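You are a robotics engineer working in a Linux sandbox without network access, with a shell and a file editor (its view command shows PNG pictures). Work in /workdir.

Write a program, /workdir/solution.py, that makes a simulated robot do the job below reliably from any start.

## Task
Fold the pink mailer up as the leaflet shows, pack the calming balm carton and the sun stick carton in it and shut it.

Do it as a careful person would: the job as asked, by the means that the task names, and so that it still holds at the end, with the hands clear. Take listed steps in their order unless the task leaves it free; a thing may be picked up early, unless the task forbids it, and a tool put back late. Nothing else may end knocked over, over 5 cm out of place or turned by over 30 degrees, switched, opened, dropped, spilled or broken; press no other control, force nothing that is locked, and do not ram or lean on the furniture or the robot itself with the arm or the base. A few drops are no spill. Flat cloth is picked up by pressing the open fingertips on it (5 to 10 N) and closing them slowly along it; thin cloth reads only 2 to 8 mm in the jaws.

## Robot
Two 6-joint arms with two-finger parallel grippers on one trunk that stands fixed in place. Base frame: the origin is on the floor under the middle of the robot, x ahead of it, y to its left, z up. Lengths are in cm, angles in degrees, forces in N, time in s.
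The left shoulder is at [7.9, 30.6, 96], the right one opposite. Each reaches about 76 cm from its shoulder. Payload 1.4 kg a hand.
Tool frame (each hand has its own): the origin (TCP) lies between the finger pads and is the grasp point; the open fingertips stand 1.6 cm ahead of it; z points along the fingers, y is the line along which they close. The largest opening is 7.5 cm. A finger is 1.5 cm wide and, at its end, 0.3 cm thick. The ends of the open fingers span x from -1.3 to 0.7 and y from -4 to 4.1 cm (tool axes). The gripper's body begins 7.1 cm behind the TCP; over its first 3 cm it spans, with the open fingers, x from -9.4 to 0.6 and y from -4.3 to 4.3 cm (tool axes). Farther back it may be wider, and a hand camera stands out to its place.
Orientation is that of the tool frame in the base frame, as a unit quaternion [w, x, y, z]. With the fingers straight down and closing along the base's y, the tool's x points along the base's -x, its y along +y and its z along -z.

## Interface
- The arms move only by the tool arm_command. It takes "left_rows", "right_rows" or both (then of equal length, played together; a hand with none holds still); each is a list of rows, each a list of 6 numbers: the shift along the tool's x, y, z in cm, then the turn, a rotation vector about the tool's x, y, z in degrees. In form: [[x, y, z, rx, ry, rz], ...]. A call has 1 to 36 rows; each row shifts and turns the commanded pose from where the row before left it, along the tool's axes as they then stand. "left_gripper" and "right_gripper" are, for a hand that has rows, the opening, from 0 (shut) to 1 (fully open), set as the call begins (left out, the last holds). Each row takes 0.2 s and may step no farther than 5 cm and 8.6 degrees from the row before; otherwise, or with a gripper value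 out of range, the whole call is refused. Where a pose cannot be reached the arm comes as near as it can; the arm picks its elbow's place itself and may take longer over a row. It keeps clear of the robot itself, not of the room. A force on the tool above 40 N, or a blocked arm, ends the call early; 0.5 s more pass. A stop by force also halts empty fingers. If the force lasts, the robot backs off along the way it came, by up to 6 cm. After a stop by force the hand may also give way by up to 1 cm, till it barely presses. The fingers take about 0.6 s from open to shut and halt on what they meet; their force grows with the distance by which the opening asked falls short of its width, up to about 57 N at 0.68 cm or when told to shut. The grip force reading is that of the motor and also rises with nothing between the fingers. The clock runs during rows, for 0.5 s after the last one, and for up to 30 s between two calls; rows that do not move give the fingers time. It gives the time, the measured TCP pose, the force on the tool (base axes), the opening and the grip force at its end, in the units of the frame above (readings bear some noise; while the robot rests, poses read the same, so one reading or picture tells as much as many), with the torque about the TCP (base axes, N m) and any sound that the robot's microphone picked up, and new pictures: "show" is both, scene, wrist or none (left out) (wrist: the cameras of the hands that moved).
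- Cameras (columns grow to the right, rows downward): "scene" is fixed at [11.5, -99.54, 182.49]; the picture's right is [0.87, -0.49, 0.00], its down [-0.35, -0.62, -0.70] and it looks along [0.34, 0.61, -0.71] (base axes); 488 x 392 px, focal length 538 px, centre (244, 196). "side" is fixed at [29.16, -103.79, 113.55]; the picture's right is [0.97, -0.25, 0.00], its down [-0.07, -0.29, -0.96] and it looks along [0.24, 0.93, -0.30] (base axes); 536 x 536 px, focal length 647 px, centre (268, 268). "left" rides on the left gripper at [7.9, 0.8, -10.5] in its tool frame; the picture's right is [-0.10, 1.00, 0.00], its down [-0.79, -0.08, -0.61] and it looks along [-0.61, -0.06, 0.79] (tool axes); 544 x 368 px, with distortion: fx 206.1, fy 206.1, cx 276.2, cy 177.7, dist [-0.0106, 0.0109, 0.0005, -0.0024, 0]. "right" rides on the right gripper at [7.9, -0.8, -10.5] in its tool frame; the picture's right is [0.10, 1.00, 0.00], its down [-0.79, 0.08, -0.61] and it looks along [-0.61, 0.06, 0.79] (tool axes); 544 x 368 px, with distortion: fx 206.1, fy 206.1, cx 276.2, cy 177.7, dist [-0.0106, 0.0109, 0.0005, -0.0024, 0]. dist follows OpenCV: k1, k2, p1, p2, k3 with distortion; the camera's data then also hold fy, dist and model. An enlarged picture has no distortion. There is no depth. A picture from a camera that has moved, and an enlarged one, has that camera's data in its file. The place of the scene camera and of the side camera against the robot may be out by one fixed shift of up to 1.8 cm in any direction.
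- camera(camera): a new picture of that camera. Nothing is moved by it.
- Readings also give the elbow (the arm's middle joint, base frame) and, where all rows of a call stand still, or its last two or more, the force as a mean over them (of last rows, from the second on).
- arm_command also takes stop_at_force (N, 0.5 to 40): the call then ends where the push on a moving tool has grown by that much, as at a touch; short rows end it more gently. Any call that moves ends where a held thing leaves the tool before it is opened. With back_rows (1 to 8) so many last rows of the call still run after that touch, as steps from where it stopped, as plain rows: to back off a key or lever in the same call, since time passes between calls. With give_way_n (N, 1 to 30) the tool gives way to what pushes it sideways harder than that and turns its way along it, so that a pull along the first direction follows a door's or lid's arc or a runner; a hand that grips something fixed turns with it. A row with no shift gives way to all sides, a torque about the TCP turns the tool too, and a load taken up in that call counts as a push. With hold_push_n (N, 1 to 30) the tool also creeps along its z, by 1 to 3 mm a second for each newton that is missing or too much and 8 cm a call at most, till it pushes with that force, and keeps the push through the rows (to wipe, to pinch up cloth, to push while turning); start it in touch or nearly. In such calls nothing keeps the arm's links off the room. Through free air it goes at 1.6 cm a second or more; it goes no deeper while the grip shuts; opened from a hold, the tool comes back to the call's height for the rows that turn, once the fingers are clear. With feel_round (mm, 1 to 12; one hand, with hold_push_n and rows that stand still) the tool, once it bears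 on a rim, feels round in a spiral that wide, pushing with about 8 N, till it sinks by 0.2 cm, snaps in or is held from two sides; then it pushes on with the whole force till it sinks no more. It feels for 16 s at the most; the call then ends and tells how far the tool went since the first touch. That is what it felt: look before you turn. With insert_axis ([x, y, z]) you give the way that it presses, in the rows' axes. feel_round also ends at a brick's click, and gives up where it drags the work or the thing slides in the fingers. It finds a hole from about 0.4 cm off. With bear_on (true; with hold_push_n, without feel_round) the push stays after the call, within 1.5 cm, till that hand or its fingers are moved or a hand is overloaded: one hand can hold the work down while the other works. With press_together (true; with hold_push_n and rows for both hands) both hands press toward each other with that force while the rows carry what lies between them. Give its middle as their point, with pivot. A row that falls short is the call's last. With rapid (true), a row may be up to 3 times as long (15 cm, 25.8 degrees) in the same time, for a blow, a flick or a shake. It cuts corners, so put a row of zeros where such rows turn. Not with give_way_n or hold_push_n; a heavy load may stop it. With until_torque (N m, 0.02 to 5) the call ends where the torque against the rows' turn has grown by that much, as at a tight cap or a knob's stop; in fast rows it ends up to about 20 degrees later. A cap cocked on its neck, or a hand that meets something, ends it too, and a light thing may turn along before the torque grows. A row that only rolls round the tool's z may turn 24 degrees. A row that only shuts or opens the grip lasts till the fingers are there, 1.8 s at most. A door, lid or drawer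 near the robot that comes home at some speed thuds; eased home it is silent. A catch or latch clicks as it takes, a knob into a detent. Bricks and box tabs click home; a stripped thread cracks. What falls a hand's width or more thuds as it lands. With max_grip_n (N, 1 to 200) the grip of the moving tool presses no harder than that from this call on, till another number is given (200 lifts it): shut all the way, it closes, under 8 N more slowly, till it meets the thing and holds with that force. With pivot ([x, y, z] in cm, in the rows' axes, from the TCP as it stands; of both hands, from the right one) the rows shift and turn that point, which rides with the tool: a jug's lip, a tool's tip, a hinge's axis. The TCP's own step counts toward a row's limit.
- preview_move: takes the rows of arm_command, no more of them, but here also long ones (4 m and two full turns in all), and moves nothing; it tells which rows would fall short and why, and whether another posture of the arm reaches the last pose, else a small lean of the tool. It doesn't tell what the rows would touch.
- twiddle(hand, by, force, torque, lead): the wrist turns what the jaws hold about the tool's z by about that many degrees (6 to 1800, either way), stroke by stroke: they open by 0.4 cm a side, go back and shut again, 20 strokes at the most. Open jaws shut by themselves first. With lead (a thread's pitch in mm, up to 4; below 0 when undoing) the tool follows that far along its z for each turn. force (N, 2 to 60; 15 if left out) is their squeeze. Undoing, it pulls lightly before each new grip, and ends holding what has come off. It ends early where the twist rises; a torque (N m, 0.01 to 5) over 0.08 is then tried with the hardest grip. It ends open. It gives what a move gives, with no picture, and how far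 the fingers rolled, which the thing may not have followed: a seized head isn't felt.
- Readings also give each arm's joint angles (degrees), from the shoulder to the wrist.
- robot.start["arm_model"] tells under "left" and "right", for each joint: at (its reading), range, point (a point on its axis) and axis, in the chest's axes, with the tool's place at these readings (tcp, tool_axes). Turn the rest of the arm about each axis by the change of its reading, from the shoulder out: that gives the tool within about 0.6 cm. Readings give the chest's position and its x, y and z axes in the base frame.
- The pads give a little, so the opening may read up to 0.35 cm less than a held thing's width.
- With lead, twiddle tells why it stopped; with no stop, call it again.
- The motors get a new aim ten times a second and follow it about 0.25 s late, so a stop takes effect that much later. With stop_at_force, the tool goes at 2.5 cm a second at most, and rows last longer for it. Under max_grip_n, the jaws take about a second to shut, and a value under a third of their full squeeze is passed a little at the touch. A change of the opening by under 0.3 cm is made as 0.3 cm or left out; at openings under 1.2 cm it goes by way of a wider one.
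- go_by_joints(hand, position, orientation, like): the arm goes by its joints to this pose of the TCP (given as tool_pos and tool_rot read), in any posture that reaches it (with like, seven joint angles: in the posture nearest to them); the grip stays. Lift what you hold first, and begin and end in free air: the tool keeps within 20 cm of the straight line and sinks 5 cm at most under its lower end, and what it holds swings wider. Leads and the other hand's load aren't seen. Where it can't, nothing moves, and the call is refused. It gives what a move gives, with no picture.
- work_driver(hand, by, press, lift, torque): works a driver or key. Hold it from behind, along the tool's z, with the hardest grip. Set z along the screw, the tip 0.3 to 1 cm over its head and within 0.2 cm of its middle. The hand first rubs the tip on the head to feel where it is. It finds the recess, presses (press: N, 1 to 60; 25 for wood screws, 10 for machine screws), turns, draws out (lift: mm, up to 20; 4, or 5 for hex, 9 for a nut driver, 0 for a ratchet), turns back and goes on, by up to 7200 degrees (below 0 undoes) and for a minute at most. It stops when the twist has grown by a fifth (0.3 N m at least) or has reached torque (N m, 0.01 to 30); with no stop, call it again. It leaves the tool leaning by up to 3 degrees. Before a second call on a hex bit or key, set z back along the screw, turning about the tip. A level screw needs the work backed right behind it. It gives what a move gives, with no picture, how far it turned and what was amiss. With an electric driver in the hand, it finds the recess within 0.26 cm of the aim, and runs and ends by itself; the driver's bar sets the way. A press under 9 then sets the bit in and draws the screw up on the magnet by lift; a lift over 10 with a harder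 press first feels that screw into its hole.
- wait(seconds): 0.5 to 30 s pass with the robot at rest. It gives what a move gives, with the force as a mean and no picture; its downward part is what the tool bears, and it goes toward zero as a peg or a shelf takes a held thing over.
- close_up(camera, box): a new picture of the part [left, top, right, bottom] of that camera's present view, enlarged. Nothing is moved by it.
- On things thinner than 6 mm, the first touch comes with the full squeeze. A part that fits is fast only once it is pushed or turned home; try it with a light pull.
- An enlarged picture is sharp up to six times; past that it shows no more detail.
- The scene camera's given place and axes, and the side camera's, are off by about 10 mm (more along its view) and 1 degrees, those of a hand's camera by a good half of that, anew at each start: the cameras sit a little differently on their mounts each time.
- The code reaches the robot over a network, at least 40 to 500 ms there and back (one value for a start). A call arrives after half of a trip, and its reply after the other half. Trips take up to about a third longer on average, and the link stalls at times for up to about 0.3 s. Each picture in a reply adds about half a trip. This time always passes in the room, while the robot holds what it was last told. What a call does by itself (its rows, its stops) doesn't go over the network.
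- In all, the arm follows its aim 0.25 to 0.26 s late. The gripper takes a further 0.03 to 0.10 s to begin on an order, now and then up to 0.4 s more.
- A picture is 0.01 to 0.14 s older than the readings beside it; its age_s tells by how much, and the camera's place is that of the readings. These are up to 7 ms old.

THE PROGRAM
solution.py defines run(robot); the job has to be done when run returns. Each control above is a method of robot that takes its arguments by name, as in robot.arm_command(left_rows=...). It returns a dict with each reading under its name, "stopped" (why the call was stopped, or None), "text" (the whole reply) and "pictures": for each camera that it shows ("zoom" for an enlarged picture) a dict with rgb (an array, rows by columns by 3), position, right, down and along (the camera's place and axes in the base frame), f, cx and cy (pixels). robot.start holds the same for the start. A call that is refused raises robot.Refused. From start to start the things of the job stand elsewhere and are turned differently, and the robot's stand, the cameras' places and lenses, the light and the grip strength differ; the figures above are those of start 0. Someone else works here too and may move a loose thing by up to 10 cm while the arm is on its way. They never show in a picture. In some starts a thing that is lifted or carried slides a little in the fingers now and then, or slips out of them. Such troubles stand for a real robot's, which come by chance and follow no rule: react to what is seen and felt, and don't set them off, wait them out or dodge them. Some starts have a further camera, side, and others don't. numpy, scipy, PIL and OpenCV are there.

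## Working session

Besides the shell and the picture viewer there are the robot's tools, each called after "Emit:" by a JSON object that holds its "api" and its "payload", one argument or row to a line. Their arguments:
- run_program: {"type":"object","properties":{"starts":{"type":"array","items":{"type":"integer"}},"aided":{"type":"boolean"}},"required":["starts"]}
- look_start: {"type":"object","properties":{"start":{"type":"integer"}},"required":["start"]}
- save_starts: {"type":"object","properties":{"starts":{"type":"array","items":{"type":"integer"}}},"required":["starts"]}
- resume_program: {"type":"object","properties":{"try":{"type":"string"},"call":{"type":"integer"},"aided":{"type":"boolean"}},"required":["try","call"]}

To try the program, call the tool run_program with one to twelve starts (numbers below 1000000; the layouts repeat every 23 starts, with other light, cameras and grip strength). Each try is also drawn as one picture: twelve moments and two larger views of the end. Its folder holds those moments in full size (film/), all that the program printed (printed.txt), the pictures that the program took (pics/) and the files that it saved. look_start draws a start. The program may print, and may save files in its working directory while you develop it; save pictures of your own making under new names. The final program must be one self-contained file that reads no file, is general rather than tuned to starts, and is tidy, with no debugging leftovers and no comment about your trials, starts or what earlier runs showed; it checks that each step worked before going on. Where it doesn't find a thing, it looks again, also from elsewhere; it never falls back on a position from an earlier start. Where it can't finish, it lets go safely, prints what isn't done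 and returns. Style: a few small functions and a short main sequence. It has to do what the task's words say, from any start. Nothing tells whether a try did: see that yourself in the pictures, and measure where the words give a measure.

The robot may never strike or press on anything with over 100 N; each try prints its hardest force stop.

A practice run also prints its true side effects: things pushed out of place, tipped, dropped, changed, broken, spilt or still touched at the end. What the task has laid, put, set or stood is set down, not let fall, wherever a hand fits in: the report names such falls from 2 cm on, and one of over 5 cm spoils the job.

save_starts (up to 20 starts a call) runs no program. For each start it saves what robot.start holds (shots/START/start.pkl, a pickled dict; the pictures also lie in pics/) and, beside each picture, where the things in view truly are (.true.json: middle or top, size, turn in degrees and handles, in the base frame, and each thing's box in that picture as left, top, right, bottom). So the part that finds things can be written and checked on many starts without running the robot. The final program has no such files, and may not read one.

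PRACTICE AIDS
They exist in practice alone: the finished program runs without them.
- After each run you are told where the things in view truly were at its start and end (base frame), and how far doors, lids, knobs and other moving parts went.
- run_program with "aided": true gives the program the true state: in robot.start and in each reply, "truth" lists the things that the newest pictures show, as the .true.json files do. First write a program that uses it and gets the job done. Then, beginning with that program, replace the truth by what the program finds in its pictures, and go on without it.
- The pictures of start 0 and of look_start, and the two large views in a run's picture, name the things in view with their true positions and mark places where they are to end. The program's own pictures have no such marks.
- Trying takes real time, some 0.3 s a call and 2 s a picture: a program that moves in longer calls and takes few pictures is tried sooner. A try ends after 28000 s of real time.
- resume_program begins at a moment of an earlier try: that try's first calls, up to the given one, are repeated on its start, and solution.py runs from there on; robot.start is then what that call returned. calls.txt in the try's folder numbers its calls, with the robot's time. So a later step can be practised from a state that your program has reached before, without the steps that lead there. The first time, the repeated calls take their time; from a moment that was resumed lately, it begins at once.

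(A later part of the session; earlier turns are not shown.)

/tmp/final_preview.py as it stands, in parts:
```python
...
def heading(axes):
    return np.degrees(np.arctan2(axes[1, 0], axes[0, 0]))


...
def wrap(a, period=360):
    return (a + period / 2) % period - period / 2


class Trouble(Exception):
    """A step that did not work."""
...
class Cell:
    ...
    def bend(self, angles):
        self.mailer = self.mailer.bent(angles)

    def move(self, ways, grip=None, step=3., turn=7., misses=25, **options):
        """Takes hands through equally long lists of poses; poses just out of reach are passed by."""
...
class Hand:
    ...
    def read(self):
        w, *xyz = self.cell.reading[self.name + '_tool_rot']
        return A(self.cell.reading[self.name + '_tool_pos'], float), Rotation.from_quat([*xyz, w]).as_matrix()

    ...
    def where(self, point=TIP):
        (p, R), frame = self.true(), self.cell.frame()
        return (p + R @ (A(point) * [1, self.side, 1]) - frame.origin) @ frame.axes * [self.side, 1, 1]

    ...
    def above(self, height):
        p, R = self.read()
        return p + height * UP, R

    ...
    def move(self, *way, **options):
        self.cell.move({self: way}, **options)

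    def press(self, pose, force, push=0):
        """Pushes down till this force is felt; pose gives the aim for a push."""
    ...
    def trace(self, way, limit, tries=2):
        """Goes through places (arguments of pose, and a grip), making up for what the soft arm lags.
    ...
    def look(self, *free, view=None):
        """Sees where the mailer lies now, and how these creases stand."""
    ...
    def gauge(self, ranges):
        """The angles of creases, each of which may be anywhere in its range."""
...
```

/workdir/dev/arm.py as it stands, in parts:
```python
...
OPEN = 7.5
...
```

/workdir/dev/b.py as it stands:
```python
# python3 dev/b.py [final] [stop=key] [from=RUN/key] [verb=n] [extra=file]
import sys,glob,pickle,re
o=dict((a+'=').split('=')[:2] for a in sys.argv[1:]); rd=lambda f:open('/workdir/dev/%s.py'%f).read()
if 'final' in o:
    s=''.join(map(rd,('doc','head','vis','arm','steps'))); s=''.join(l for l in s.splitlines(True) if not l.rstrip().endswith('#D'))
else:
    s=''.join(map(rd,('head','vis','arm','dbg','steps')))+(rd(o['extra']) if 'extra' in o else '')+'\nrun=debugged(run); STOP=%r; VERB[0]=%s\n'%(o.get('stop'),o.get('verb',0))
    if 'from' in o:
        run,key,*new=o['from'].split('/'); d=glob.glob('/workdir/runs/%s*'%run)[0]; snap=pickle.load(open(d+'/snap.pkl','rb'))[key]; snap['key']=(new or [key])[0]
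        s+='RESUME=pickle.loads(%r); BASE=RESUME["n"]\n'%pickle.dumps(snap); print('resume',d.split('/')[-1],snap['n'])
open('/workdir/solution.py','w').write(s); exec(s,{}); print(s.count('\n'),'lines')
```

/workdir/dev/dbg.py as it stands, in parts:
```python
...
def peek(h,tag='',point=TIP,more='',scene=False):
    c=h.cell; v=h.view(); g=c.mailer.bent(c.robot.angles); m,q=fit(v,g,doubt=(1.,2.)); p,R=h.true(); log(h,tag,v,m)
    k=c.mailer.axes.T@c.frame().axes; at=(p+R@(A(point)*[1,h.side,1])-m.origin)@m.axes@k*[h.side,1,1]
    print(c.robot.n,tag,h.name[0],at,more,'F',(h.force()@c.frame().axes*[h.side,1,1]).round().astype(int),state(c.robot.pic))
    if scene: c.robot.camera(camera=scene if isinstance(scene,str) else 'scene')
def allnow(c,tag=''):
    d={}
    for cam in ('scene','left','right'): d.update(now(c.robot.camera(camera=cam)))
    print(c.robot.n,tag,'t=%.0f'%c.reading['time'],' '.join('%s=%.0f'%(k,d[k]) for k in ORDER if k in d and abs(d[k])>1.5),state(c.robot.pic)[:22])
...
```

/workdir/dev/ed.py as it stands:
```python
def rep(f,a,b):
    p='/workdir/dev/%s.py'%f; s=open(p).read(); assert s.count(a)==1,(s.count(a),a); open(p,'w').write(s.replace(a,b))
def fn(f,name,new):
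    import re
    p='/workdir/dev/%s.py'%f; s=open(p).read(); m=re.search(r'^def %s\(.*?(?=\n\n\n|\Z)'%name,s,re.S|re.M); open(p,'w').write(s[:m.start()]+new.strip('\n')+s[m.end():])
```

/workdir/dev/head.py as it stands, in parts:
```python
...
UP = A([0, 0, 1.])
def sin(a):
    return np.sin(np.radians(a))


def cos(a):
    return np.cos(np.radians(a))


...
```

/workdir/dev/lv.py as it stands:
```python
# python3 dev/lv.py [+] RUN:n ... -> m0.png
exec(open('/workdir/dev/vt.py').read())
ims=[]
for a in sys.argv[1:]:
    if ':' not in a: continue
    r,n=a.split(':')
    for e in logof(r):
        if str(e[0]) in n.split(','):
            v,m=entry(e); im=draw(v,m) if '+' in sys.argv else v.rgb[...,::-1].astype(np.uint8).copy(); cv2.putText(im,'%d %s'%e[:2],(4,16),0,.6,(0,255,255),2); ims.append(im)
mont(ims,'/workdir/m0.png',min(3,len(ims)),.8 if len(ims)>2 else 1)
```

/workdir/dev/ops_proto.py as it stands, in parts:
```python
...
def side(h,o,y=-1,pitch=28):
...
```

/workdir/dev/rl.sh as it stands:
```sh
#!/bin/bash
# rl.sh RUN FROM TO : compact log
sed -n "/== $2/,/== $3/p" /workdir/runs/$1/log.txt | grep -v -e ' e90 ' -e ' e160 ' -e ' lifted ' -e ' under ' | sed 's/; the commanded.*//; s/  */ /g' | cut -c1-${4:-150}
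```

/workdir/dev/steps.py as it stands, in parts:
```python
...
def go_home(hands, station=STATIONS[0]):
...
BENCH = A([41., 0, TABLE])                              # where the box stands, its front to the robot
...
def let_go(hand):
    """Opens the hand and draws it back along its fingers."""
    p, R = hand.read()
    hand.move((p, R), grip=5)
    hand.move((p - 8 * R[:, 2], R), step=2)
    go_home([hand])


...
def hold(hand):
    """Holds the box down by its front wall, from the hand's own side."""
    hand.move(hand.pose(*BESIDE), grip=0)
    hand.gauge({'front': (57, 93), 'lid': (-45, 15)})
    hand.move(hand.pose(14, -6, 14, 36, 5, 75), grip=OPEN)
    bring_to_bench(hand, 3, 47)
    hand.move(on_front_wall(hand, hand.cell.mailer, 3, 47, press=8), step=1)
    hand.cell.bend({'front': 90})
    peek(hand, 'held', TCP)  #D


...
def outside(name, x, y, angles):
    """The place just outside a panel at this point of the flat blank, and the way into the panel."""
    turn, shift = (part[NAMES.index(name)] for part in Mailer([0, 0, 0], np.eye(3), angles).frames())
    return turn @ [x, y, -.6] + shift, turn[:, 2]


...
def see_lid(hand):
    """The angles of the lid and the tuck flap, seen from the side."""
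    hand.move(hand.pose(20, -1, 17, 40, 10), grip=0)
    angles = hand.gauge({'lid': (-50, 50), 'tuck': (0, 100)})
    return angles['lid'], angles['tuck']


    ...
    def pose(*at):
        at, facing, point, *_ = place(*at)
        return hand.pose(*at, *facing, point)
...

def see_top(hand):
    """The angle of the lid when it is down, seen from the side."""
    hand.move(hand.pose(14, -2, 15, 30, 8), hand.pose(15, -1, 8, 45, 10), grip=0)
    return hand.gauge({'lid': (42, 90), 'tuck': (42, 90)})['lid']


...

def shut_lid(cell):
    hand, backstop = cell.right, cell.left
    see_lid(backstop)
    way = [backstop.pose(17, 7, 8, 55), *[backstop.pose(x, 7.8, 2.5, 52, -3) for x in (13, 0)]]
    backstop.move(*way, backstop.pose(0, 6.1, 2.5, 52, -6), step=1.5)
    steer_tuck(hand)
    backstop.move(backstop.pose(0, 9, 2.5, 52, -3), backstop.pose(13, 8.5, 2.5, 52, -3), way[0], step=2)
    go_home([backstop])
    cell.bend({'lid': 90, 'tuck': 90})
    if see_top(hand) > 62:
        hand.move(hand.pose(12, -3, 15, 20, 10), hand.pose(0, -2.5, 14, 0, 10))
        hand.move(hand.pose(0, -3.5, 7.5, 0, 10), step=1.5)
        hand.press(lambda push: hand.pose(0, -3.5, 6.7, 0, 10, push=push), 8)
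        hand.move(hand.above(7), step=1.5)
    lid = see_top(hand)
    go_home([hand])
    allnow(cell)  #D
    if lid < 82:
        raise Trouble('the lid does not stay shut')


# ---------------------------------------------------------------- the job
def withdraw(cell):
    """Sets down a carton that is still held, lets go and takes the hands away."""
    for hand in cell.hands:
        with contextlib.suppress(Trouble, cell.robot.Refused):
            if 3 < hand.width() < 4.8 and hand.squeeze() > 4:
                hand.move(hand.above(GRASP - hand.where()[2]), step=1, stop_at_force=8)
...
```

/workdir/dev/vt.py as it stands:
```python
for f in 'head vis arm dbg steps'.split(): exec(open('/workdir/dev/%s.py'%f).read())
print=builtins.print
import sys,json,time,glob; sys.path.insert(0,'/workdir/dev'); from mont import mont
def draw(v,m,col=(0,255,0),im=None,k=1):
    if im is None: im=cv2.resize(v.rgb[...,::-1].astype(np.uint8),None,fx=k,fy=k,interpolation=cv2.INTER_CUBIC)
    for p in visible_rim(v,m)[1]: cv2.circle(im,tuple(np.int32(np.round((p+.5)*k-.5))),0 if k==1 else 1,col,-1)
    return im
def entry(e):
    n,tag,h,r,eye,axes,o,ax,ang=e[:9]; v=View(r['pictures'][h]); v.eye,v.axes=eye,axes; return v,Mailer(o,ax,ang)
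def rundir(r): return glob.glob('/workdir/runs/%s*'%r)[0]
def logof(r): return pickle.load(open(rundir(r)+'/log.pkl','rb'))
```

```bash
cd /workdir && dev/rl.sh 099_start71 crease_tuck.1 xxx 170; echo; echo; dev/rl.sh 099_start73 crease_tuck.1 xxx 170
```

```text
== crease_tuck.1 401 t631
 gauge F 93(91) L -28(-32)
410 held l [ 3. -5.5 4. ] F [ 2 -1 14] # M41.9,0.0 y-92 t0 
 gauge L -29(-32) T 23(23)
 gauge L -8(-32) T 59(23)
== fold_wings.1 424 t685
426 see_wings r q0.82 d0.7,1 # M42.5,-0.1 y-93 t0 L=-9 T=59
 gauge L -9(-9) lG 5(-1) rG 4(-1)
 gauge F 95(91) L -7(-9)
436 held l [ 3.2 -5.6 4.1] F [ 5 -3 10] # M41.5,-0.3 y-92 t0 
 gauge L -12(-9) T 64(59)
441 pinched r [12.4 5.5 12.5] 0.24 F [0 1 0] # L=-5 rG=2
446 see_lid r q0.71 d0.2,1 # M41.7,-0.2 y-91 t0 B=89 rG=37
 gauge L -8(-5) T 59(59)
 gauge L -7(-5) rG 36(37)
458 flat r [ 4.4 5.3 12. ] 0.68 F [ 3 -2 1] # L=3 rG=172
465 see_wings r q0.88 d1.7,2 # M42.0,-0.1 y-92 t0 L=-10 rG=96
 gauge L -12(-10) lG 4(-1) rG 93(96)
 gauge F 90(91) L -11(-10)
475 held r [ 3.3 -5.6 4.5] F [ 1 -1 11] # M41.7,-0.6 y-89 t0 
 gauge L -11(-10) T 60(58)
480 pinched l [11.7 5.9 12.9] 0.24 F [0 0 1] # L=-3 lG=3
485 see_lid l q0.89 d0.4,0 lG~38 # M42.0,-0.8 y-90 t0 
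 gauge L -8(-3) T 58(58)
487 fold_wing l q0.82 d1.4,3 # lG=37
 gauge L -7(-3) lG 36(37)
496 flat l [ 4.3 5.4 12.4] 0.64 F [ 2 -1 2] # M42.1,-0.8 y-91 t0 L=2 lG=172
503 see_wings r q0.82 d1.6,2 # L=-9 lG=96
 gauge L -10(-9) lG 94(96) rG 95(96)
== shut_lid.1 504 t848
 gauge L -9(-9) T 57(58)
 gauge L -10(-9) T 57(58)
517 steer_tuck r q0.87 d1.9,1 # L=23 T=87
 gauge L 25(23) T 85(87)
 radius 3.7973571271795317
522 steer_tuck r q0.75 d0.2,1 # M42.5,-0.9 y-90 t0 B=91 L=35 T=106
 gauge L 36(35) T 105(106)
 radius 4.4
 !! 525 steer_tuck stopped in row 2 (right hand): the held thing left the tool
538 off r [-0.1 1.8 11.1] F [ 0 0 -1] # M41.1,-0.4 y-93 t2 L=12 T=87
543 see_top r q0.77 d1.2,1 L~88 T~86 # M41.1,-0.4 y-93 t0 L=8 T=66
 gauge L 88(8) T 86(66)
549 see_top r q0.68 d10.5,0 L~42 # M43.7,9.4 y-90 t0 
 gauge L 42(8) T 63(67)
553 t=918 F=90 B=90 L=12 T=67 lG=95 rG=95 lFE=90 lBE=90 lO=90 lW=94 lI=85 rW=93 # L=12
shut_lid: the lid does not stay shut
 FAILED [('shut_lid', 1393)]
556 t=918 F=90 B=90 L=12 T=67 lG=95 rG=95 lFE=90 lBE=90 lO=90 lW=94 lI=85 rW=93 
566 find_mailer r q0.64 d1.4,1 L~42 
 gauge L 10(12) T 69(67)
 gauge L 10(12) T 72(67)
 !! 572 steer_tuck ["right(row 15: the arm can't take that pose from this posture; short by 2.4 cm and 4.0 degrees)"]
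580 steer_tuck r q0.89 d1.0,1 # L=25 T=85
 gauge L 27(25) T 86(85)
 radius 4.1109589177115184
585 steer_tuck r q0.81 d0.3,1 # L=36 T=105
 gauge L 40(36) T 105(105)
 radius 4.4
 !! 600 steer_tuck stopped in row 12 (right hand): the held thing left the tool
601 off r [0.3 1. 9.5] F [0 0 0] # M41.4,9.4 y-93 t1 L=10 T=91
606 see_top r q0.66 d2.7,1 L~88 T~90 # M41.8,8.9 y-96 t0 L=5 T=63
 gauge L 88(5) T 90(63)
 !! 607 shut_lid ['right(row 9: joint 4 at its end (1 is at the shoulder); short by 0.5 cm and 1.0 degrees)']
612 see_top r q0.22 d2.9,2 L~57 # M46.0,12.9 y-87 t0 T=68
shut_lid: the mailer is not to be seen
 FAILED [('shut_lid', 1389), ('see_top', 1339), ('gauge', 572), ('look', 560)]
615 t=998 F=90 T=68 lG=95 rG=95 lFE=90 rFE=90 rBE=90 lO=90 lW=94 rO=90 rW=93 rI=87 
625 find_mailer r q0.62 d1.0,2 L~42 # L=13
 gauge L 11(13) T 69(68)
 gauge L 12(13) T 70(68)
 !! 631 steer_tuck ["right(row 12: the arm can't take that pose from this posture; short by 1.6 cm and 3.0 degrees)"]
 !! 632 steer_tuck ["right(row 1: the arm can't take that pose from this posture; short by 2.0 cm and 4.0 degrees)"]
 !! 633 steer_tuck ["right(row 1: the arm can't take that pose from this posture; short by 2.1 cm and 4.0 degrees)"]
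 !! 634 steer_tuck ["right(row 1: the arm can't take that pose from this posture; short by 2.2 cm and 4.0 degrees)"]
 !! 636 steer_tuck ["right(row 1: the arm can't take that pose from this posture; short by 0.7 cm and 1.0 degrees)"]
 !! 637 steer_tuck ["right(row 1: the arm can't take that pose from this posture; short by 0.9 cm and 1.0 degrees)"]
 !! 638 steer_tuck ["right(row 1: the arm can't take that pose from this posture; short by 0.9 cm and 1.0 degrees)"]
 !! 639 steer_tuck ["right(row 1: the arm can't take that pose from this posture; short by 1.3 cm and 2.0 degrees)"]
 !! 640 steer_tuck ["right(row 1: the arm can't take that pose from this posture; short by 1.0 cm and 2.0 degrees)"]
 !! 641 steer_tuck ["right(row 1: the arm can't take that pose from this posture; short by 0.8 cm and 1.0 degrees)"]
 !! 642 steer_tuck ["right(row 1: the arm can't take that pose from this posture; short by 1.2 cm and 2.0 degrees)"]
 !! 643 steer_tuck ["right(row 1: the arm can't take that pose from this posture; short by 1.2 cm and 1.0 degrees)"]
 !! 644 steer_tuck ["right(row 1: the arm can't take that pose from this posture; short by 1.1 cm and 1.0 degrees)"]
 !! 645 steer_tuck ["right(row 1: the arm can't take that pose from this posture; short by 1.2 cm and 1.0 degrees)"]
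 !! 646 steer_tuck ["right(row 1: the arm can't take that pose from this posture; short by 1.1 cm and 1.0 degrees)"]
 !! 647 steer_tuck ["right(row 1: the arm can't take that pose from this posture; short by 1.1 cm and 1.0 degrees)"]
 !! 648 steer_tuck ["right(row 1: the arm can't take that pose from this posture; short by 1.3 cm and 1.0 degrees)"]
 !! 649 steer_tuck ["right(row 1: the arm can't take that pose from this posture; short by 1.2 cm and 1.0 degrees)"]
 !! 650 steer_tuck ["right(row 1: the arm can't take that pose from this posture; short by 1.2 cm and 1.0 degrees)"]
 !! 651 steer_tuck ["right(row 1: the arm can't take that pose from this posture; short by 1.1 cm and 1.0 degrees)"]
 !! 652 steer_tuck ["right(row 1: the arm can't take that pose from this posture; short by 1.0 cm and 1.0 degrees)"]
 !! 653 steer_tuck ["right(row 1: the arm can't take that pose from this posture; short by 1.0 cm and 1.0 degrees)"]
 !! 654 steer_tuck ["right(row 1: the arm can't take that pose from this posture; short by 1.0 cm and 1.0 degrees)"]
 !! 655 steer_tuck ["right(row 1: the arm can't take that pose from this posture; short by 1.2 cm and 1.0 degrees)"]
 !! 656 steer_tuck ["right(row 1: the arm can't take that pose from this posture; short by 1.2 cm and 1.0 degrees)"]
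 !! 657 steer_tuck ["right(row 1: the arm can't take that pose from this posture; short by 1.1 cm and 1.0 degrees)"]
 !! 658 steer_tuck ["right(row 1: the arm can't take that pose from this posture; short by 1.2 cm and 1.0 degrees)"]
 !! 659 steer_tuck ["right(row 1: the arm can't take that pose from this posture; short by 1.2 cm and 1.0 degrees)"]
 !! 660 steer_tuck ["right(row 1: the arm can't take that pose from this posture; short by 1.1 cm and 1.0 degrees)"]
 !! 661 steer_tuck ["right(row 1: the arm can't take that pose from this posture; short by 1.1 cm and 1.0 degrees)"]
 !! 662 steer_tuck ["right(row 1: the arm can't take that pose from this posture; short by 1.1 cm and 1.0 degrees)"]
 !! 663 steer_tuck ["right(row 1: the arm can't take that pose from this posture; short by 1.2 cm and 1.0 degrees)"]
 !! 664 steer_tuck ["right(row 1: the arm can't take that pose from this posture; short by 1.3 cm and 1.0 degrees)"]
 !! 665 steer_tuck ["right(row 1: the arm can't take that pose from this posture; short by 1.2 cm and 1.0 degrees)"]
 !! 666 steer_tuck ["right(row 1: the arm can't take that pose from this posture; short by 1.2 cm and 1.0 degrees)"]
 !! 667 steer_tuck ["right(row 1: the arm can't take that pose from this posture; short by 1.1 cm and 1.0 degrees)"]
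 !! 668 steer_tuck ["right(row 1: the arm can't take that pose from this posture; short by 1.0 cm and 1.0 degrees)"]
 !! 669 steer_tuck ["right(row 1: the arm can't take that pose from this posture; short by 1.3 cm and 1.0 degrees)"]
 !! 670 steer_tuck ["right(row 1: the arm can't take that pose from this posture; short by 1.2 cm and 1.0 degrees)"]
 !! 671 steer_tuck ["right(row 1: the arm can't take that pose from this posture; short by 1.2 cm and 1.0 degrees)"]
 !! 672 steer_tuck ["right(row 1: the arm can't take that pose from this posture; short by 1.2 cm and 1.0 degrees)"]
 !! 673 steer_tuck ["right(row 1: the arm can't take that pose from this posture; short by 1.2 cm and 1.0 degrees)"]
 !! 674 steer_tuck ["right(row 1: the arm can't take that pose from this posture; short by 0.7 cm and 1.0 degrees)"]
 !! 675 steer_tuck ["right(row 1: the arm can't take that pose from this posture; short by 0.8 cm and 1.0 degrees)"]
 !! 676 steer_tuck ["right(row 1: the arm can't take that pose from this posture; short by 1.3 cm and 1.0 degrees)"]
 !! 677 steer_tuck ["right(row 1: the arm can't take that pose from this posture; short by 1.1 cm and 1.0 degrees)"]
 !! 678 steer_tuck ["right(row 1: the arm can't take that pose from this posture; short by 1.1 cm and 1.0 degrees)"]
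 !! 679 steer_tuck ["right(row 1: the arm can't take that pose from this posture; short by 0.8 cm and 1.0 degrees)"]
 !! 680 steer_tuck ["right(row 1: the arm can't take that pose from this posture; short by 0.9 cm and 1.0 degrees)"]
 !! 681 steer_tuck ["right(row 1: the arm can't take that pose from this posture; short by 1.1 cm and 1.0 degrees)"]
 !! 682 steer_tuck ["right(row 1: the arm can't take that pose from this posture; short by 1.3 cm and 1.0 degrees)"]
 gauge L 13(13) T 68(68)
 radius 4.4
688 steer_tuck r q0.80 d1.7,0 # M45.3,12.9 y-87 t0 L=20
 gauge L 21(20) T 68(68)
shut_lid: the finger is not on the tuck flap
 FAILED [('shut_lid', 1380), ('steer_tuck', 1362)]
691 t=1072 F=90 B=91 L=20 T=68 lG=95 rG=95 lBE=90 rBE=90 lO=90 lW=94 lI=86 rW=93 


== crease_tuck.1 382 t636
 gauge F 90(91) L -30(-33)
391 held l [ 2.8 -5.7 4.2] F [ 1 -2 13] # M40.9,0.2 y-90 t0 
 gauge L -31(-33) T 19(23)
401 see_lid r q0.83 d0.7,0 T~51 # M41.6,0.3 y-88 t0 F=90 L=8
 gauge L 9(8) T 51(23)
== fold_wings.1 405 t694
407 see_wings r q0.90 d2.1,2 # L=2 T=51
 gauge L 3(2) lG 4(0) rG 2(-1)
 gauge F 93(90) L 2(2)
417 held l [ 2.9 -5.7 4.5] F [ 2 -2 12] # M40.8,0.7 y-89 t0 L=-1
 gauge L -1(-1) T 52(51)
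422 pinched r [12.2 5.3 12.3] 0.26 F [ 1 2 -1] # M40.7,0.6 y-89 t1 rG=2
427 see_lid r q0.91 d0.1,1 rG~38 # M40.9,0.8 y-88 t0 B=89
 gauge L -2(0) T 53(51)
429 fold_wing r q0.88 d1.0,1 # rG=38
 gauge L 2(0) rG 38(38)
440 flat r [ 4.6 5.4 12.2] 0.65 F [ 2 -2 -1] # L=2 rG=172
447 see_wings r q0.89 d1.8,1 # L=-1 rG=96
 gauge L -2(-1) lG 4(0) rG 95(96)
 gauge F 90(90) L -2(-1)
457 held r [ 4.3 -5.7 4. ] F [ 2 -4 10] # M40.4,0.0 y-91 t0 
 gauge L -1(-1) T 50(51)
462 pinched l [11.4 5.8 12.5] 0.21 F [ 0 -4 0] # lG=3
467 see_lid l q0.89 d0.2,1 # M40.4,0.1 y-90 t0 lG=36
 gauge L -1(-1) T 51(51)
 gauge L -2(-1) lG 35(36)
480 flat l [ 4.4 5.1 12.7] 0.65 F [ 2 -1 -1] # M40.5,0.0 y-91 t0 L=4 lG=172
487 see_wings r q0.90 d1.8,2 # M41.1,-0.9 y-88 t0 L=0 lG=97
 gauge L 0(0) lG 96(97) rG 95(96)
== shut_lid.1 488 t871
 gauge L 0(0) T 50(50)
 gauge L 0(0) T 50(50)
503 steer_tuck r q0.79 d0.4,0 # L=9
 gauge L 9(9) T 50(51)
shut_lid: the finger is not on the tuck flap
 FAILED [('shut_lid', 1380), ('steer_tuck', 1362)]
506 t=896 B=90 L=9 T=51 lG=97 rG=96 lBE=90 rBE=90 lO=90 lW=92 lI=87 rO=90 rI=86 
516 find_mailer l q0.63 d1.0,3 # M38.3,-0.1 y-71 t0 
518 see_lid l q0.86 d1.0,1 # L=3
 gauge L 6(3) T 47(51)
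521 see_lid r q0.88 d1.6,0 # B=91
 gauge L 6(3) T 48(51)
530 steer_tuck r q0.91 d0.3,1 # L=5
 gauge L 7(5) T 52(52)
shut_lid: the finger is not on the tuck flap
 FAILED [('shut_lid', 1380), ('steer_tuck', 1362)]
533 t=936 B=91 L=5 T=52 lG=96 rG=96 lBE=90 rBE=90 lO=90 lW=92 lI=87 rO=90 rI=86 
543 find_mailer l q0.75 d0.3,1 # M38.0,-0.1 y-69 t0 
545 see_lid l q0.85 d0.8,0 # L=3
 gauge L 5(3) T 49(52)
 gauge L 6(3) T 51(52)
557 steer_tuck r q0.90 d0.3,1 # L=5 T=53
 gauge L 7(5) T 54(53)
shut_lid: the finger is not on the tuck flap
 FAILED [('shut_lid', 1380), ('steer_tuck', 1362)]
560 t=977 B=91 L=5 T=53 lG=96 rG=96 lBE=90 rBE=90 lO=90 lW=92 lI=87 rO=90 rI=86 
```

```bash
cd /workdir && python3 - <<'EOF'
exec(open('/workdir/dev/vt.py').read())
for r in ('099_start73','099_start71'):
    print(r,[(e[0],e[1]) for e in logof(r) if e[0]>486 and e[0]<560])
EOF
python3 dev/lv.py + 099_start73:497,503,530 099_start71:517,522,538
```

```text
099_start73 [(487, 'see_wings'), (490, 'see_lid'), (493, 'see_lid'), (495, 'steer_tuck'), (503, 'steer_tuck'), (516, 'find_mailer'), (518, 'see_lid'), (521, 'see_lid'), (523, 'steer_tuck'), (530, 'steer_tuck'), (543, 'find_mailer'), (545, 'see_lid'), (548, 'see_lid'), (550, 'steer_tuck'), (557, 'steer_tuck')]
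099_start71 [(487, 'fold_wing'), (496, 'flat'), (503, 'see_wings'), (506, 'see_lid'), (509, 'see_lid'), (511, 'steer_tuck'), (517, 'steer_tuck'), (522, 'steer_tuck'), (538, 'off'), (543, 'see_top'), (549, 'see_top')]
```

View /workdir/m0.png

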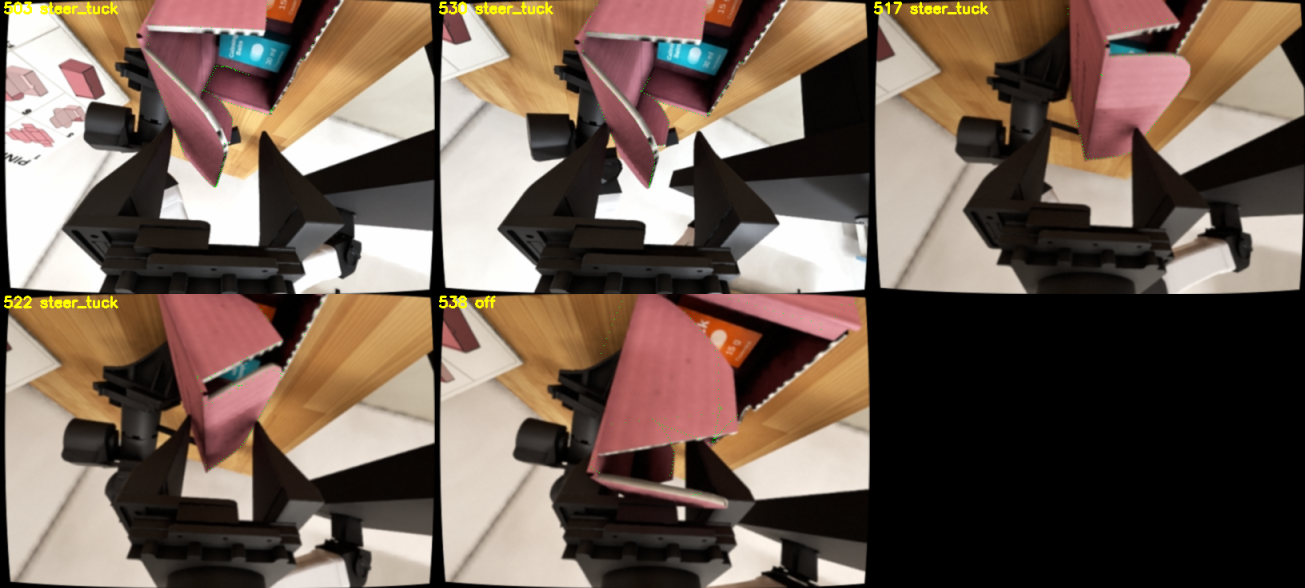

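```bash
cd /workdir && python3 dev/b.py from=099_start73/shut_lid.1 extra=x0 verb=2
```

```text
resume 099_start73 488
1453 lines
```

Emit:
{"api": "resume_program", "payload": {
  "try": "099_start73",
  "call": 488,
  "aided": true
}}

```text
start 73: the program ran to its end; ended at 944 s after 59 calls; force stops 0; side effects: none; picture: runs/103_start73/film.png
truly, at the start (base frame, cm): pink mailer middle [45.9, 9.2, 74.1], turned -5.0 degrees; calming balm carton middle [32.3, 39.5, 74.9], turned -28.0 degrees; pink mailer inside top [45.9, 9.6, 74.3], turned -5.0 degrees; sun stick carton middle [54.7, -21.1, 74.9], turned -112.0 degrees; pink mailer left back ear middle [35.8, 18.8, 74.1], turned to 0.0 degrees (shut 90.0, open 0.0); pink mailer left lid wing middle [37.6, 27.5, 74.1], turned to 0.0 degrees (shut 90.0, open 0.0); pink mailer left wall top middle [30.5, 10.6, 74.1], turned to 0.0 degrees (shut 90.0, open 0.0); pink mailer left outer wall middle [34.0, 10.3, 74.1], turned to -0.0 degrees (shut 90.0, open 0.0); pink mailer left inner wall middle [27.1, 11.0, 74.1], turned to 0.0 degrees (shut 90.0, open 0.0); pink mailer back wall middle [46.7, 17.9, 74.1], turned to -0.0 degrees (shut 90.0, open 0.0); pink mailer lid middle [47.6, 26.5, 74.1], turned to -0.0 degrees (shut 90.0, open 0.0); pink mailer left front ear middle [34.1, 1.6, 74.1], turned to -0.0 degrees (shut 90.0, open 0.0); pink mailer tuck flap middle [48.4, 34.8, 74.1], turned to -0.0 degrees (shut 90.0, open 0.0); pink mailer front wall middle [45.1, 0.4, 74.1], turned to 0.0 degrees (shut 90.0, open 0.0); pink mailer right lid wing middle [57.6, 25.6, 74.1], turned to 0.0 degrees (shut 90.0, open 0.0); pink mailer right back ear middle [57.7, 16.7, 74.1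], turned to 0.0 degrees (shut 90.0, open 0.0)
truly, at the end (base frame, cm): pink mailer middle [41.1, -1.2, 74.1], turned -90.0 degrees; calming balm carton middle [41.1, 1.4, 75.2], turned -89.0 degrees; pink mailer inside top [41.5, -1.2, 74.3], turned -90.0 degrees; sun stick carton middle [41.5, -4.8, 75.2], turned -87.0 degrees; pink mailer right lid wing middle [43.2, -8.6, 85.2], turned to 95.8 degrees (shut 90.0, open 0.0); pink mailer right wall top middle [41.2, -9.7, 80.4], turned to 93.6 degrees (shut 90.0, open 0.0); pink mailer right front ear middle [38.1, -9.7, 77.1], turned to 89.5 degrees (shut 90.0, open 0.0); pink mailer right outer wall middle [41.2, -10.0, 77.3], turned to 89.6 degrees (shut 90.0, open 0.0); pink mailer left lid wing middle [43.1, 6.3, 85.2], turned to 96.4 degrees (shut 90.0, open 0.0); pink mailer right inner wall middle [41.2, -9.3, 77.3], turned to 85.8 degrees (shut 90.0, open 0.0); pink mailer left wall top middle [41.1, 7.3, 80.4], turned to 92.4 degrees (shut 90.0, open 0.0); pink mailer left front ear middle [38.0, 7.3, 77.1], turned to 89.5 degrees (shut 90.0, open 0.0); pink mailer right back ear middle [44.3, -9.7, 77.2], turned to 89.5 degrees (shut 90.0, open 0.0); pink mailer tuck flap middle [41.3, -1.2, 91.9], turned to 58.0 degrees (shut 90.0, open 0.0); pink mailer left outer wall middle [41.1, 7.7, 77.3], turned to 89.6 degrees (shut 90.0, open 0.0); pink mailer left inner wall middle [41.1, 7.0, 77.3], turned to 87.0 degrees (shut 90.0, open 0.0)
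truly, parts that move: pink mailer left back ear turns from 90 (shut) to 0 (open) degrees: 0 at the start, -77.3 to 166.2 on the way, 89.5 at the end; pink mailer left lid wing turns from 90 (shut) to 0 (open) degrees: 0 at the start, 0 to 172 on the way, 96.4 at the end; pink mailer left wall top turns from 90 (shut) to 0 (open) degrees: 0 at the start, 0 to 99.2 on the way, 92.4 at the end; pink mailer left outer wall turns from 90 (shut) to 0 (open) degrees: -0 at the start, -0 to 90.5 on the way, 89.6 at the end; pink mailer left inner wall turns from 90 (shut) to 0 (open) degrees: 0 at the start, 0 to 110.9 on the way, 87 at the end; pink mailer back wall turns from 90 (shut) to 0 (open) degrees: -0 at the start, -0 to 160.7 on the way, 90.2 at the end; pink mailer lid turns from 90 (shut) to 0 (open) degrees: -0 at the start, -60.4 to 41.3 on the way, 14.4 at the end; pink mailer left front ear turns from 90 (shut) to 0 (open) degrees: -0 at the start, -0 to 168.5 on the way, 89.5 at the end
== shut_lid.1 488 t871
490 see_lid l q0.92 d1.5,1  
   gauge L 0(0) T 50(50)
493 see_lid r q0.86 d2.3,2  
   gauge L 1(0) T 50(50)
495 steer_tuck r q0.98 d2.1,2  
498 t0 r [ 0.   1.7 20.4] want [ 0.   2.2 20.5] lead [ 0.   0.5 -0.2] F [ 2 -2  0] # M41.0,-0.9 y-88 t1 L=-5 T=69
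501 t1 r [ 0.1 -0.2 18.9] want [ 0.  -0.1 19. ] lead [0.  0.7 0.3] F [ 1 -1  0] # M41.0,-0.9 y-88 t0 L=3 T=77
503 t2 r [-0.  -2.3 16.8] want [ 0.  -2.6 17. ] lead [0.  0.5 0.3] F [0 1 3] # L=13 T=85
505 t3 r [ 0.2 -4.  14.7] want [ 0.  -4.5 14.6] lead [0.  0.3 0.3] F [-1  3  2] # L=25 T=90
506 steer_tuck r q0.93 d0.4,1  
   gauge L 27(25) T 89(90)
   radius 4.4
508 t0 r [ 0.1 -4.9 12.5] want [ 0.  -5.  12.7] lead [-0.1  0.   0.2] F [-1  2  3] # L=35 T=96
511 t1 r [-0.2 -3.6 11.1] want [ 0.  -5.1 10.9] lead [-0.1 -1.1 -0.5] F [0 0 2] # B=91 L=26
512 steer_tuck r q0.81 d0.3,1  
   gauge L 26(26) T 96(96)
   radius 4.4
515 t0 r [-0.1 -2.2  9.9] want [ 0.  -4.5  9.7] lead [ 0.5 -2.5 -1.2] F [-1  1  2] # M40.2,-0.6 y-89 t0 L=22 T=62
518 t1 r [-0.2 -1.9  8.9] want [ 0.  -4.   8.7] lead [ 0.9 -2.8 -2. ] F [-1  1  4] # M39.5,-0.7 y-89 t0 L=29 T=67
521 t2 r [ 0.2 -3.5  7.9] want [ 0.  -4.   7.9] lead [ 0.8 -2.4 -2.4] F [ 1 -1  4] # L=35 T=70
524 t3 r [ 0.2 -2.3  8.5] want [ 0.  -4.1  7. ] lead [ 0.8 -2.2 -2.6] F [ 1 -3  6] # M39.7,-0.6 y-90 t0 L=39 T=73
527 t4 r [-0.6 -2.8  7.4] want [ 0.  -4.5  6.1] lead [ 0.9 -2.2 -2.5] F [0 0 5] # L=41 T=81
530 t5 r [-1.   2.3 10.5] want [ 0.  -0.6  8.6] lead [ 0.7 -2.  -2.8] F [ 3 -2 13] # L=32
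533 off r [-0.4  2.  10.7]  F [ 1  0 -3] # M40.1,-0.4 y-89 t1 L=16
538 see_top r q0.90 d1.6,1  # M41.1,-1.2 y-90 t0 T=58
   gauge L 16(14) T 56(58)
540 see_top r q0.88 d0.2,0  
   gauge L 16(14) T 54(58)
544  t=942 T=58 lG=96 rG=96 lFE=90 rFE=90 rBE=90 lO=90 lW=92 lI=87 rO=90 rW=94 rI=86 
shut_lid: the lid does not stay shut
  FAILED [('shut_lid', 1393)]
547  t=942 T=58 lG=96 rG=96 lFE=90 rFE=90 rBE=90 lO=90 lW=92 lI=87 rO=90 rW=94 rI=86
```

```bash
cd /workdir && cp dev/steps.py dev/steps_099.py && cat dev/ed.py && python3 - <<'EOF'
exec(open('/workdir/dev/ed.py').read())
fn('steps','see_top','''def see_top(hand):
    """The angle of the lid when it should be down, seen from the side."""
    hand.move(hand.pose(16, -2, 15, 30, 8), hand.pose(15, -1, 8, 45, 10), grip=0)
    return hand.gauge({'lid': (0, 90), 'tuck': (42, 90)})['lid']
''')
fn('steps','steer_tuck','''def cup_lid(lid, tuck, radius, force, gap=0):
    """One fingertip on the tuck flap, this far from its crease, and the other on the lid or a gap behind it."""
    place, into = outside('tuck', 0, 22.91 + radius, {'back': 90, 'lid': lid, 'tuck': tuck})
    pitch = max(lid + tuck / 2 - 90, 10)
    grip = (radius * sin(tuck) + .3 - .3 * cos(tuck)) / cos(lid - pitch) + gap
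    return place + .35 * into, (28, pitch, 90), (.05, grip / 2, 1.85), force * into, grip


def steer_tuck(hand):
    """Brings the lid down with one finger on it and one on the tuck flap, which so enters behind the front wall."""
    def on_lid(lid, pitch, grip):
        place, into = outside('lid', 0, 22.91 - radius, {'back': 90, 'lid': lid})
        return place + .35 * into, (28, pitch, 90), (.05, -grip / 2, 1.85), 3 * into, grip
    (start, tuck), radius = see_lid(hand), 3
    at, facing, point, _, grip = cup_lid(start, tuck, radius, 0, 2)
    hand.move(hand.pose(16, 1, 25, 35, 12, 60), hand.pose(*(at + 3.5 * UP), *facing, point), grip=grip)
    hand.look('lid', 'tuck')
    for leg in (((start, tuck, 0, 2), (start + 8, 62, 1, 1.8), (20, 70, 1.5, 1.6), (32, 76, 2, 1.2)),
                ((39, 85, 2, .6), (45, 96, 2.5, .1))):
        way = [cup_lid(max(lid, start), tuck, radius, *more) for lid, tuck, *more in leg]
        hand.trace(way, 16)
        lid, tuck, *_ = leg[-1]
        hand.cell.bend({'lid': lid, 'tuck': tuck})
        if hand.gauge({'lid': (lid - 30, lid + 12), 'tuck': (tuck - 39, tuck + 12)})['tuck'] < tuck - 18:
            raise Trouble('the finger is not on the tuck flap')
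        crease = outside('tuck', 0, 22.91, hand.cell.mailer.angles)[0]
        print('   radius', norm((hand.where(way[-1][2]) - crease)[1:]))  #D
        radius = np.clip(norm((hand.where(way[-1][2]) - crease)[1:]), 2.8, 3.8)
    way = [cup_lid(lid, tuck, radius, 3) for lid, tuck in ((49, 109), (53, 118), (58, 121), (63, 120), (68, 116))]
    hand.trace(way + [on_lid(lid, pitch, way[-1][-1]) for lid, pitch in ((76, 20), (86, 2))], 16)
''')
fn('steps','shut_lid','''def shut_lid(cell):
    hand, backstop = cell.right, cell.left
    if norm(cell.mailer.origin - BENCH) > 3 or abs(wrap(heading(cell.mailer.axes) + 90)) > 10:
        hold(backstop)
        let_go(backstop)
    see_lid(backstop)
    way = [backstop.pose(17, 7, 8, 55), *[backstop.pose(x, 7.8, 2.5, 52, -3) for x in (13, 0)]]
    backstop.move(*way, backstop.pose(0, 6.1, 2.5, 52, -6), step=1.5)
    with contextlib.suppress(Trouble):
        steer_tuck(hand)
    hand.move(hand.above(2), step=1)
    peek(hand, 'off')  #D
    hand.move(hand.above(8), hand.pose(16, -2, 19, 30, 8), grip=OPEN)
    backstop.move(backstop.pose(0, 9, 2.5, 52, -3), backstop.pose(13, 8.5, 2.5, 52, -3), way[0], step=2)
    go_home([backstop])
    cell.bend({'lid': 90, 'tuck': 90})
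    if see_top(hand) > 62:
        hand.move(hand.pose(12, -3, 15, 20, 10), hand.pose(0, -2.5, 14, 0, 10))
        hand.move(hand.pose(0, -3.5, 7.5, 0, 10), step=1.5)
        hand.press(lambda push: hand.pose(0, -3.5, 6.7, 0, 10, push=push), 8)
        hand.move(hand.above(7), step=1.5)
    lid = see_top(hand)
    go_home([hand])
    allnow(cell)  #D
    if lid < 82:
        raise Trouble('the lid does not stay shut')
''')
rep('steps',"hand.gauge({'front': (57, 93), 'lid': (-45, 15)})","hand.gauge({'front': (57, 93), 'lid': (-45, 30)})")
EOF
python3 dev/b.py from=099_start73/shut_lid.1 extra=x0 verb=2
```

```text
def rep(f,a,b):
    p='/workdir/dev/%s.py'%f; s=open(p).read(); assert s.count(a)==1,(s.count(a),a); open(p,'w').write(s.replace(a,b))
def fn(f,name,new):
    import re
    p='/workdir/dev/%s.py'%f; s=open(p).read(); m=re.search(r'^def %s\(.*?(?=\n\n\n|\Z)'%name,s,re.S|re.M); open(p,'w').write(s[:m.start()]+new.strip('\n')+s[m.end():])
resume 099_start73 488
1459 lines
```

Emit:
{"api": "resume_program", "payload": {
  "try": "099_start73",
  "call": 488,
  "aided": true
}}

```text
start 73: the program ran to its end; ended at 941 s after 55 calls; force stops 0; side effects: none; picture: runs/104_start73/film.png
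truly, at the start (base frame, cm): pink mailer middle [45.9, 9.2, 74.1], turned -5.0 degrees; calming balm carton middle [32.3, 39.5, 74.9], turned -28.0 degrees; pink mailer inside top [45.9, 9.6, 74.3], turned -5.0 degrees; sun stick carton middle [54.7, -21.1, 74.9], turned -112.0 degrees; pink mailer left back ear middle [35.8, 18.8, 74.1], turned to 0.0 degrees (shut 90.0, open 0.0); pink mailer left lid wing middle [37.6, 27.5, 74.1], turned to 0.0 degrees (shut 90.0, open 0.0); pink mailer left wall top middle [30.5, 10.6, 74.1], turned to 0.0 degrees (shut 90.0, open 0.0); pink mailer left outer wall middle [34.0, 10.3, 74.1], turned to -0.0 degrees (shut 90.0, open 0.0); pink mailer left inner wall middle [27.1, 11.0, 74.1], turned to 0.0 degrees (shut 90.0, open 0.0); pink mailer back wall middle [46.7, 17.9, 74.1], turned to -0.0 degrees (shut 90.0, open 0.0); pink mailer lid middle [47.6, 26.5, 74.1], turned to -0.0 degrees (shut 90.0, open 0.0); pink mailer left front ear middle [34.1, 1.6, 74.1], turned to -0.0 degrees (shut 90.0, open 0.0); pink mailer tuck flap middle [48.4, 34.8, 74.1], turned to -0.0 degrees (shut 90.0, open 0.0); pink mailer front wall middle [45.1, 0.4, 74.1], turned to 0.0 degrees (shut 90.0, open 0.0); pink mailer right lid wing middle [57.6, 25.6, 74.1], turned to 0.0 degrees (shut 90.0, open 0.0); pink mailer right back ear middle [57.7, 16.7, 74.1], turned to 0.0 degrees (shut 90.0, open 0.0)
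truly, at the end (base frame, cm): calming balm carton middle [41.2, 1.4, 75.2], turned -86.0 degrees; sun stick carton middle [42.0, -4.7, 75.2], turned -83.0 degrees; pink mailer right wall top middle [41.8, -9.8, 80.4], turned to 93.6 degrees (shut 90.0, open 0.0); pink mailer right outer wall middle [41.8, -10.2, 77.3], turned to 89.6 degrees (shut 90.0, open 0.0); pink mailer left wall top middle [40.2, 7.1, 80.4], turned to 92.4 degrees (shut 90.0, open 0.0); pink mailer right inner wall middle [41.7, -9.4, 77.3], turned to 85.8 degrees (shut 90.0, open 0.0); pink mailer right lid wing middle [41.8, -8.8, 77.9], turned to 96.0 degrees (shut 90.0, open 0.0); pink mailer left outer wall middle [40.2, 7.5, 77.3], turned to 89.6 degrees (shut 90.0, open 0.0); pink mailer left inner wall middle [40.2, 6.8, 77.3], turned to 87.0 degrees (shut 90.0, open 0.0); pink mailer left lid wing middle [40.4, 6.1, 77.9], turned to 96.6 degrees (shut 90.0, open 0.0); pink mailer front wall middle [35.3, -1.9, 77.3], turned to 89.2 degrees (shut 90.0, open 0.0); pink mailer tuck flap middle [35.6, -1.8, 77.2], turned to 88.3 degrees (shut 90.0, open 0.0); pink mailer lid middle [41.0, -1.3, 80.2], turned to 91.3 degrees (shut 90.0, open 0.0); pink mailer back wall middle [46.6, -0.8, 77.3], turned to 91.2 degrees (shut 90.0, open 0.0)
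truly, parts that move: pink mailer left back ear turns from 90 (shut) to 0 (open) degrees: 0 at the start, 0 to 0 on the way, 0 at the end; pink mailer left lid wing turns from 90 (shut) to 0 (open) degrees: 0 at the start, 0 to 96.7 on the way, 96.6 at the end; pink mailer left wall top turns from 90 (shut) to 0 (open) degrees: 0 at the start, 0 to 92.4 on the way, 92.4 at the end; pink mailer left outer wall turns from 90 (shut) to 0 (open) degrees: -0 at the start, -0 to 89.6 on the way, 89.6 at the end; pink mailer left inner wall turns from 90 (shut) to 0 (open) degrees: 0 at the start, 0 to 87 on the way, 87 at the end; pink mailer back wall turns from 90 (shut) to 0 (open) degrees: -0 at the start, -0 to 91.2 on the way, 91.2 at the end; pink mailer lid turns from 90 (shut) to 0 (open) degrees: -0 at the start, -0 to 91.3 on the way, 91.3 at the end; pink mailer left front ear turns from 90 (shut) to 0 (open) degrees: -0 at the start, -0 to -0 on the way, -0 at the end
== shut_lid.1 488 t871
490 see_lid l q0.92 d1.5,1  
   gauge L 0(0) T 50(50)
493 see_lid r q0.86 d2.3,2  
   gauge L 1(0) T 49(50)
495 steer_tuck r q0.95 d2.1,2  
497 t0 r [ 0.1  3.3 19.7] want [ 0.   3.3 19.5] lead [ 0.   0.2 -0.1] F [ 2 -1  0] # T=58
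499 t1 r [ 0.   1.3 18.3] want [ 0.   1.2 18.5] lead [0.1 0.3 0.1] F [-2  1  4] # L=10 T=71
501 t2 r [ 0.1 -0.7 17. ] want [ 0.  -1.1 17. ] lead [0.1 0.3 0.2] F [-1  2  2] # L=21 T=76
503 t3 r [ 0.  -2.9 14.9] want [ 0.  -3.1 15.1] lead [0.1 0.3 0.2] F [-1  0  3] # L=34 T=81
504 steer_tuck r q0.86 d0.2,1  
   gauge L 34(34) T 82(81)
   radius 2.2904568612437615
506 t0 r [-0.  -3.9 13.4] want [ 0.  -3.7 13.6] lead [-0.   0.2  0.1] F [-1  1  4] # L=43 T=85
508 t1 r [ 0.  -4.1 12.4] want [ 0.  -4.1 12.2] lead [-0.1  0.2 -0.1] F [0 0 4] # L=47 T=94
509 steer_tuck r q0.85 d0.3,0  
   gauge L 48(47) T 94(94)
   radius 2.261814861748135
511 t0 r [ 0.  -4.4 11. ] want [ 0.  -3.9 11.1] lead [-0.   0.3  0. ] F [-1 -1  3] # L=54 T=102
513 t1 r [ 0.6 -4.6 10.1] want [ 0.  -3.8 10.3] lead [ 0.2  0.3 -0.1] F [-1 -3  4] # M41.8,-0.7 y-89 t0 L=58 T=111
515 t2 r [ 0.1 -4.5  9. ] want [ 0.  -3.9  9.5] lead [ 0.4  0.3 -0.1] F [-2 -2  3] # M41.9,-0.6 y-88 t0 L=64 T=113
518 t3 r [ 0.3 -4.1  7.9] want [ 0.  -4.2  8.6] lead [ 0.7  0.  -0.6] F [-1 -3  2] # M42.1,-0.7 y-87 t0 L=68
520 t4 r [-0.2 -4.   6.9] want [ 0.  -4.6  7.7] lead [ 0.7 -0.2 -0.7] F [ 0 -2  2] # L=72 T=110
523 t5 r [ 0.6 -2.9  6.9] want [ 0.  -2.2  8.7] lead [-0.6  1.1  1.2] F [ 1 -1  0] # M41.0,-1.4 y-85 t0 B=91 L=89 T=91
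525 t6 r [ 0.2 -2.6  7.2] want [ 0.  -2.5  7.3] lead [-0.7  1.3  1.3] F [ 2 -2  0] 
527 off r [ 0.3 -4.4  8.4]  F [-1  0 -1] 
532 see_top r q0.92 d1.3,1  
   gauge L 87(89) T 85(90)
   press 2 7
539 see_top r q0.92 d0.2,1  # L=91 T=88
   gauge L 88(91) T 85(88)
543  t=940 F=89 B=91 L=91 T=88 lG=97 rG=96 lO=90 lW=92 lI=87 rO=90 rW=94 rI=86 
The mailer is packed and shut.
```

```bash
cd /workdir && python3 - <<'EOF'
exec(open('/workdir/dev/ed.py').read())
rep('steps',"(start, tuck), radius = see_lid(hand), 3\n","(start, tuck), radius = see_lid(hand), 3.3\n")
rep('steps',"[1:]), 2.8, 3.8)","[1:]), 2.4, 3.8)")
EOF
python3 dev/lv.py + 099_start70:507,517,539,546,557,598; python3 - <<'EOF'
exec(open('/workdir/dev/vt.py').read())
print([(e[0],e[1]) for e in logof('099_start70') if e[0]>483 and e[0]<600])
EOF
```

```text
[(485, 'see_wings'), (488, 'hold'), (495, 'held'), (497, 'see_lid'), (500, 'pinched'), (505, 'see_lid'), (507, 'fold_wing'), (517, 'flat'), (524, 'see_wings'), (527, 'hold'), (534, 'held'), (536, 'see_lid'), (539, 'pinched'), (544, 'see_lid'), (546, 'fold_wing'), (557, 'flat'), (564, 'see_wings'), (567, 'hold'), (574, 'held'), (576, 'see_lid'), (579, 'pinched'), (584, 'see_lid'), (586, 'fold_wing'), (598, 'flat')]
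```

View /workdir/m0.png

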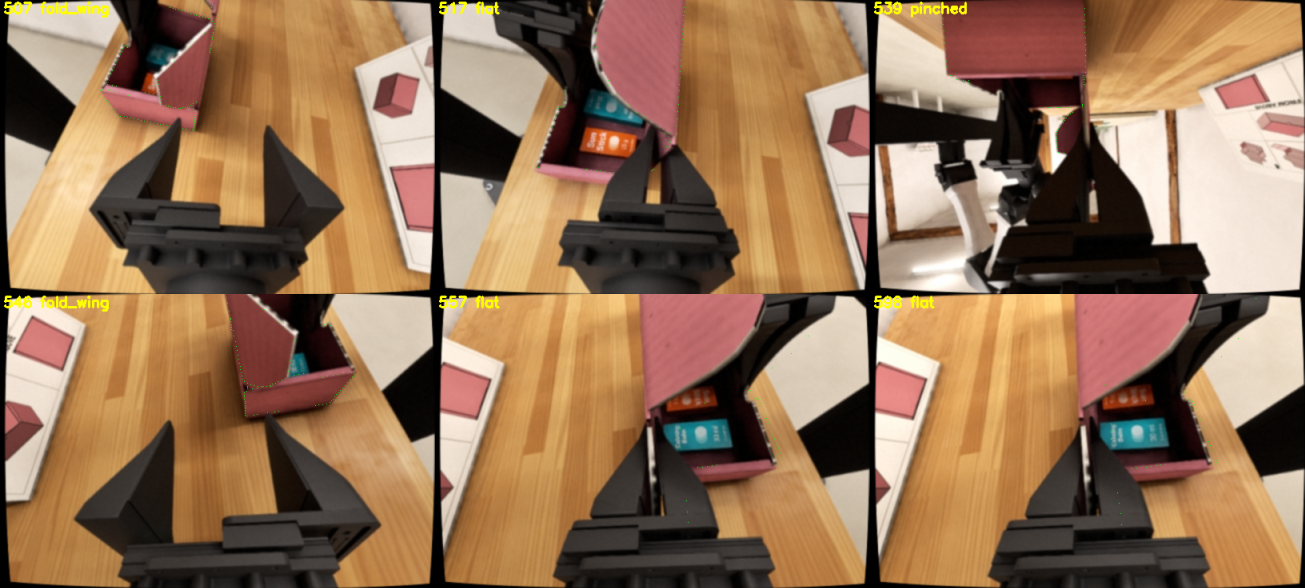

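```bash
cd /workdir && grep -n "wing" dev/vis.py | head; cat > dev/x6.py <<'EOF'
MAXFAIL=1
_fw=fold_wing; _k=[0]
def fold_wing(hand):
    _fw(hand); _k[0]+=1
    if _k[0]>=2: raise Halt
EOF
python3 dev/b.py from=099_start70/fold_wings.1 extra=x6 verb=2
```

```text
24:                ('wing', 'lid', 7.72, [(7.72, 12.25), (9.2, 12.65), (10.2, 13.3), (11.3, 14.4),
resume 099_start70 483
1463 lines
```

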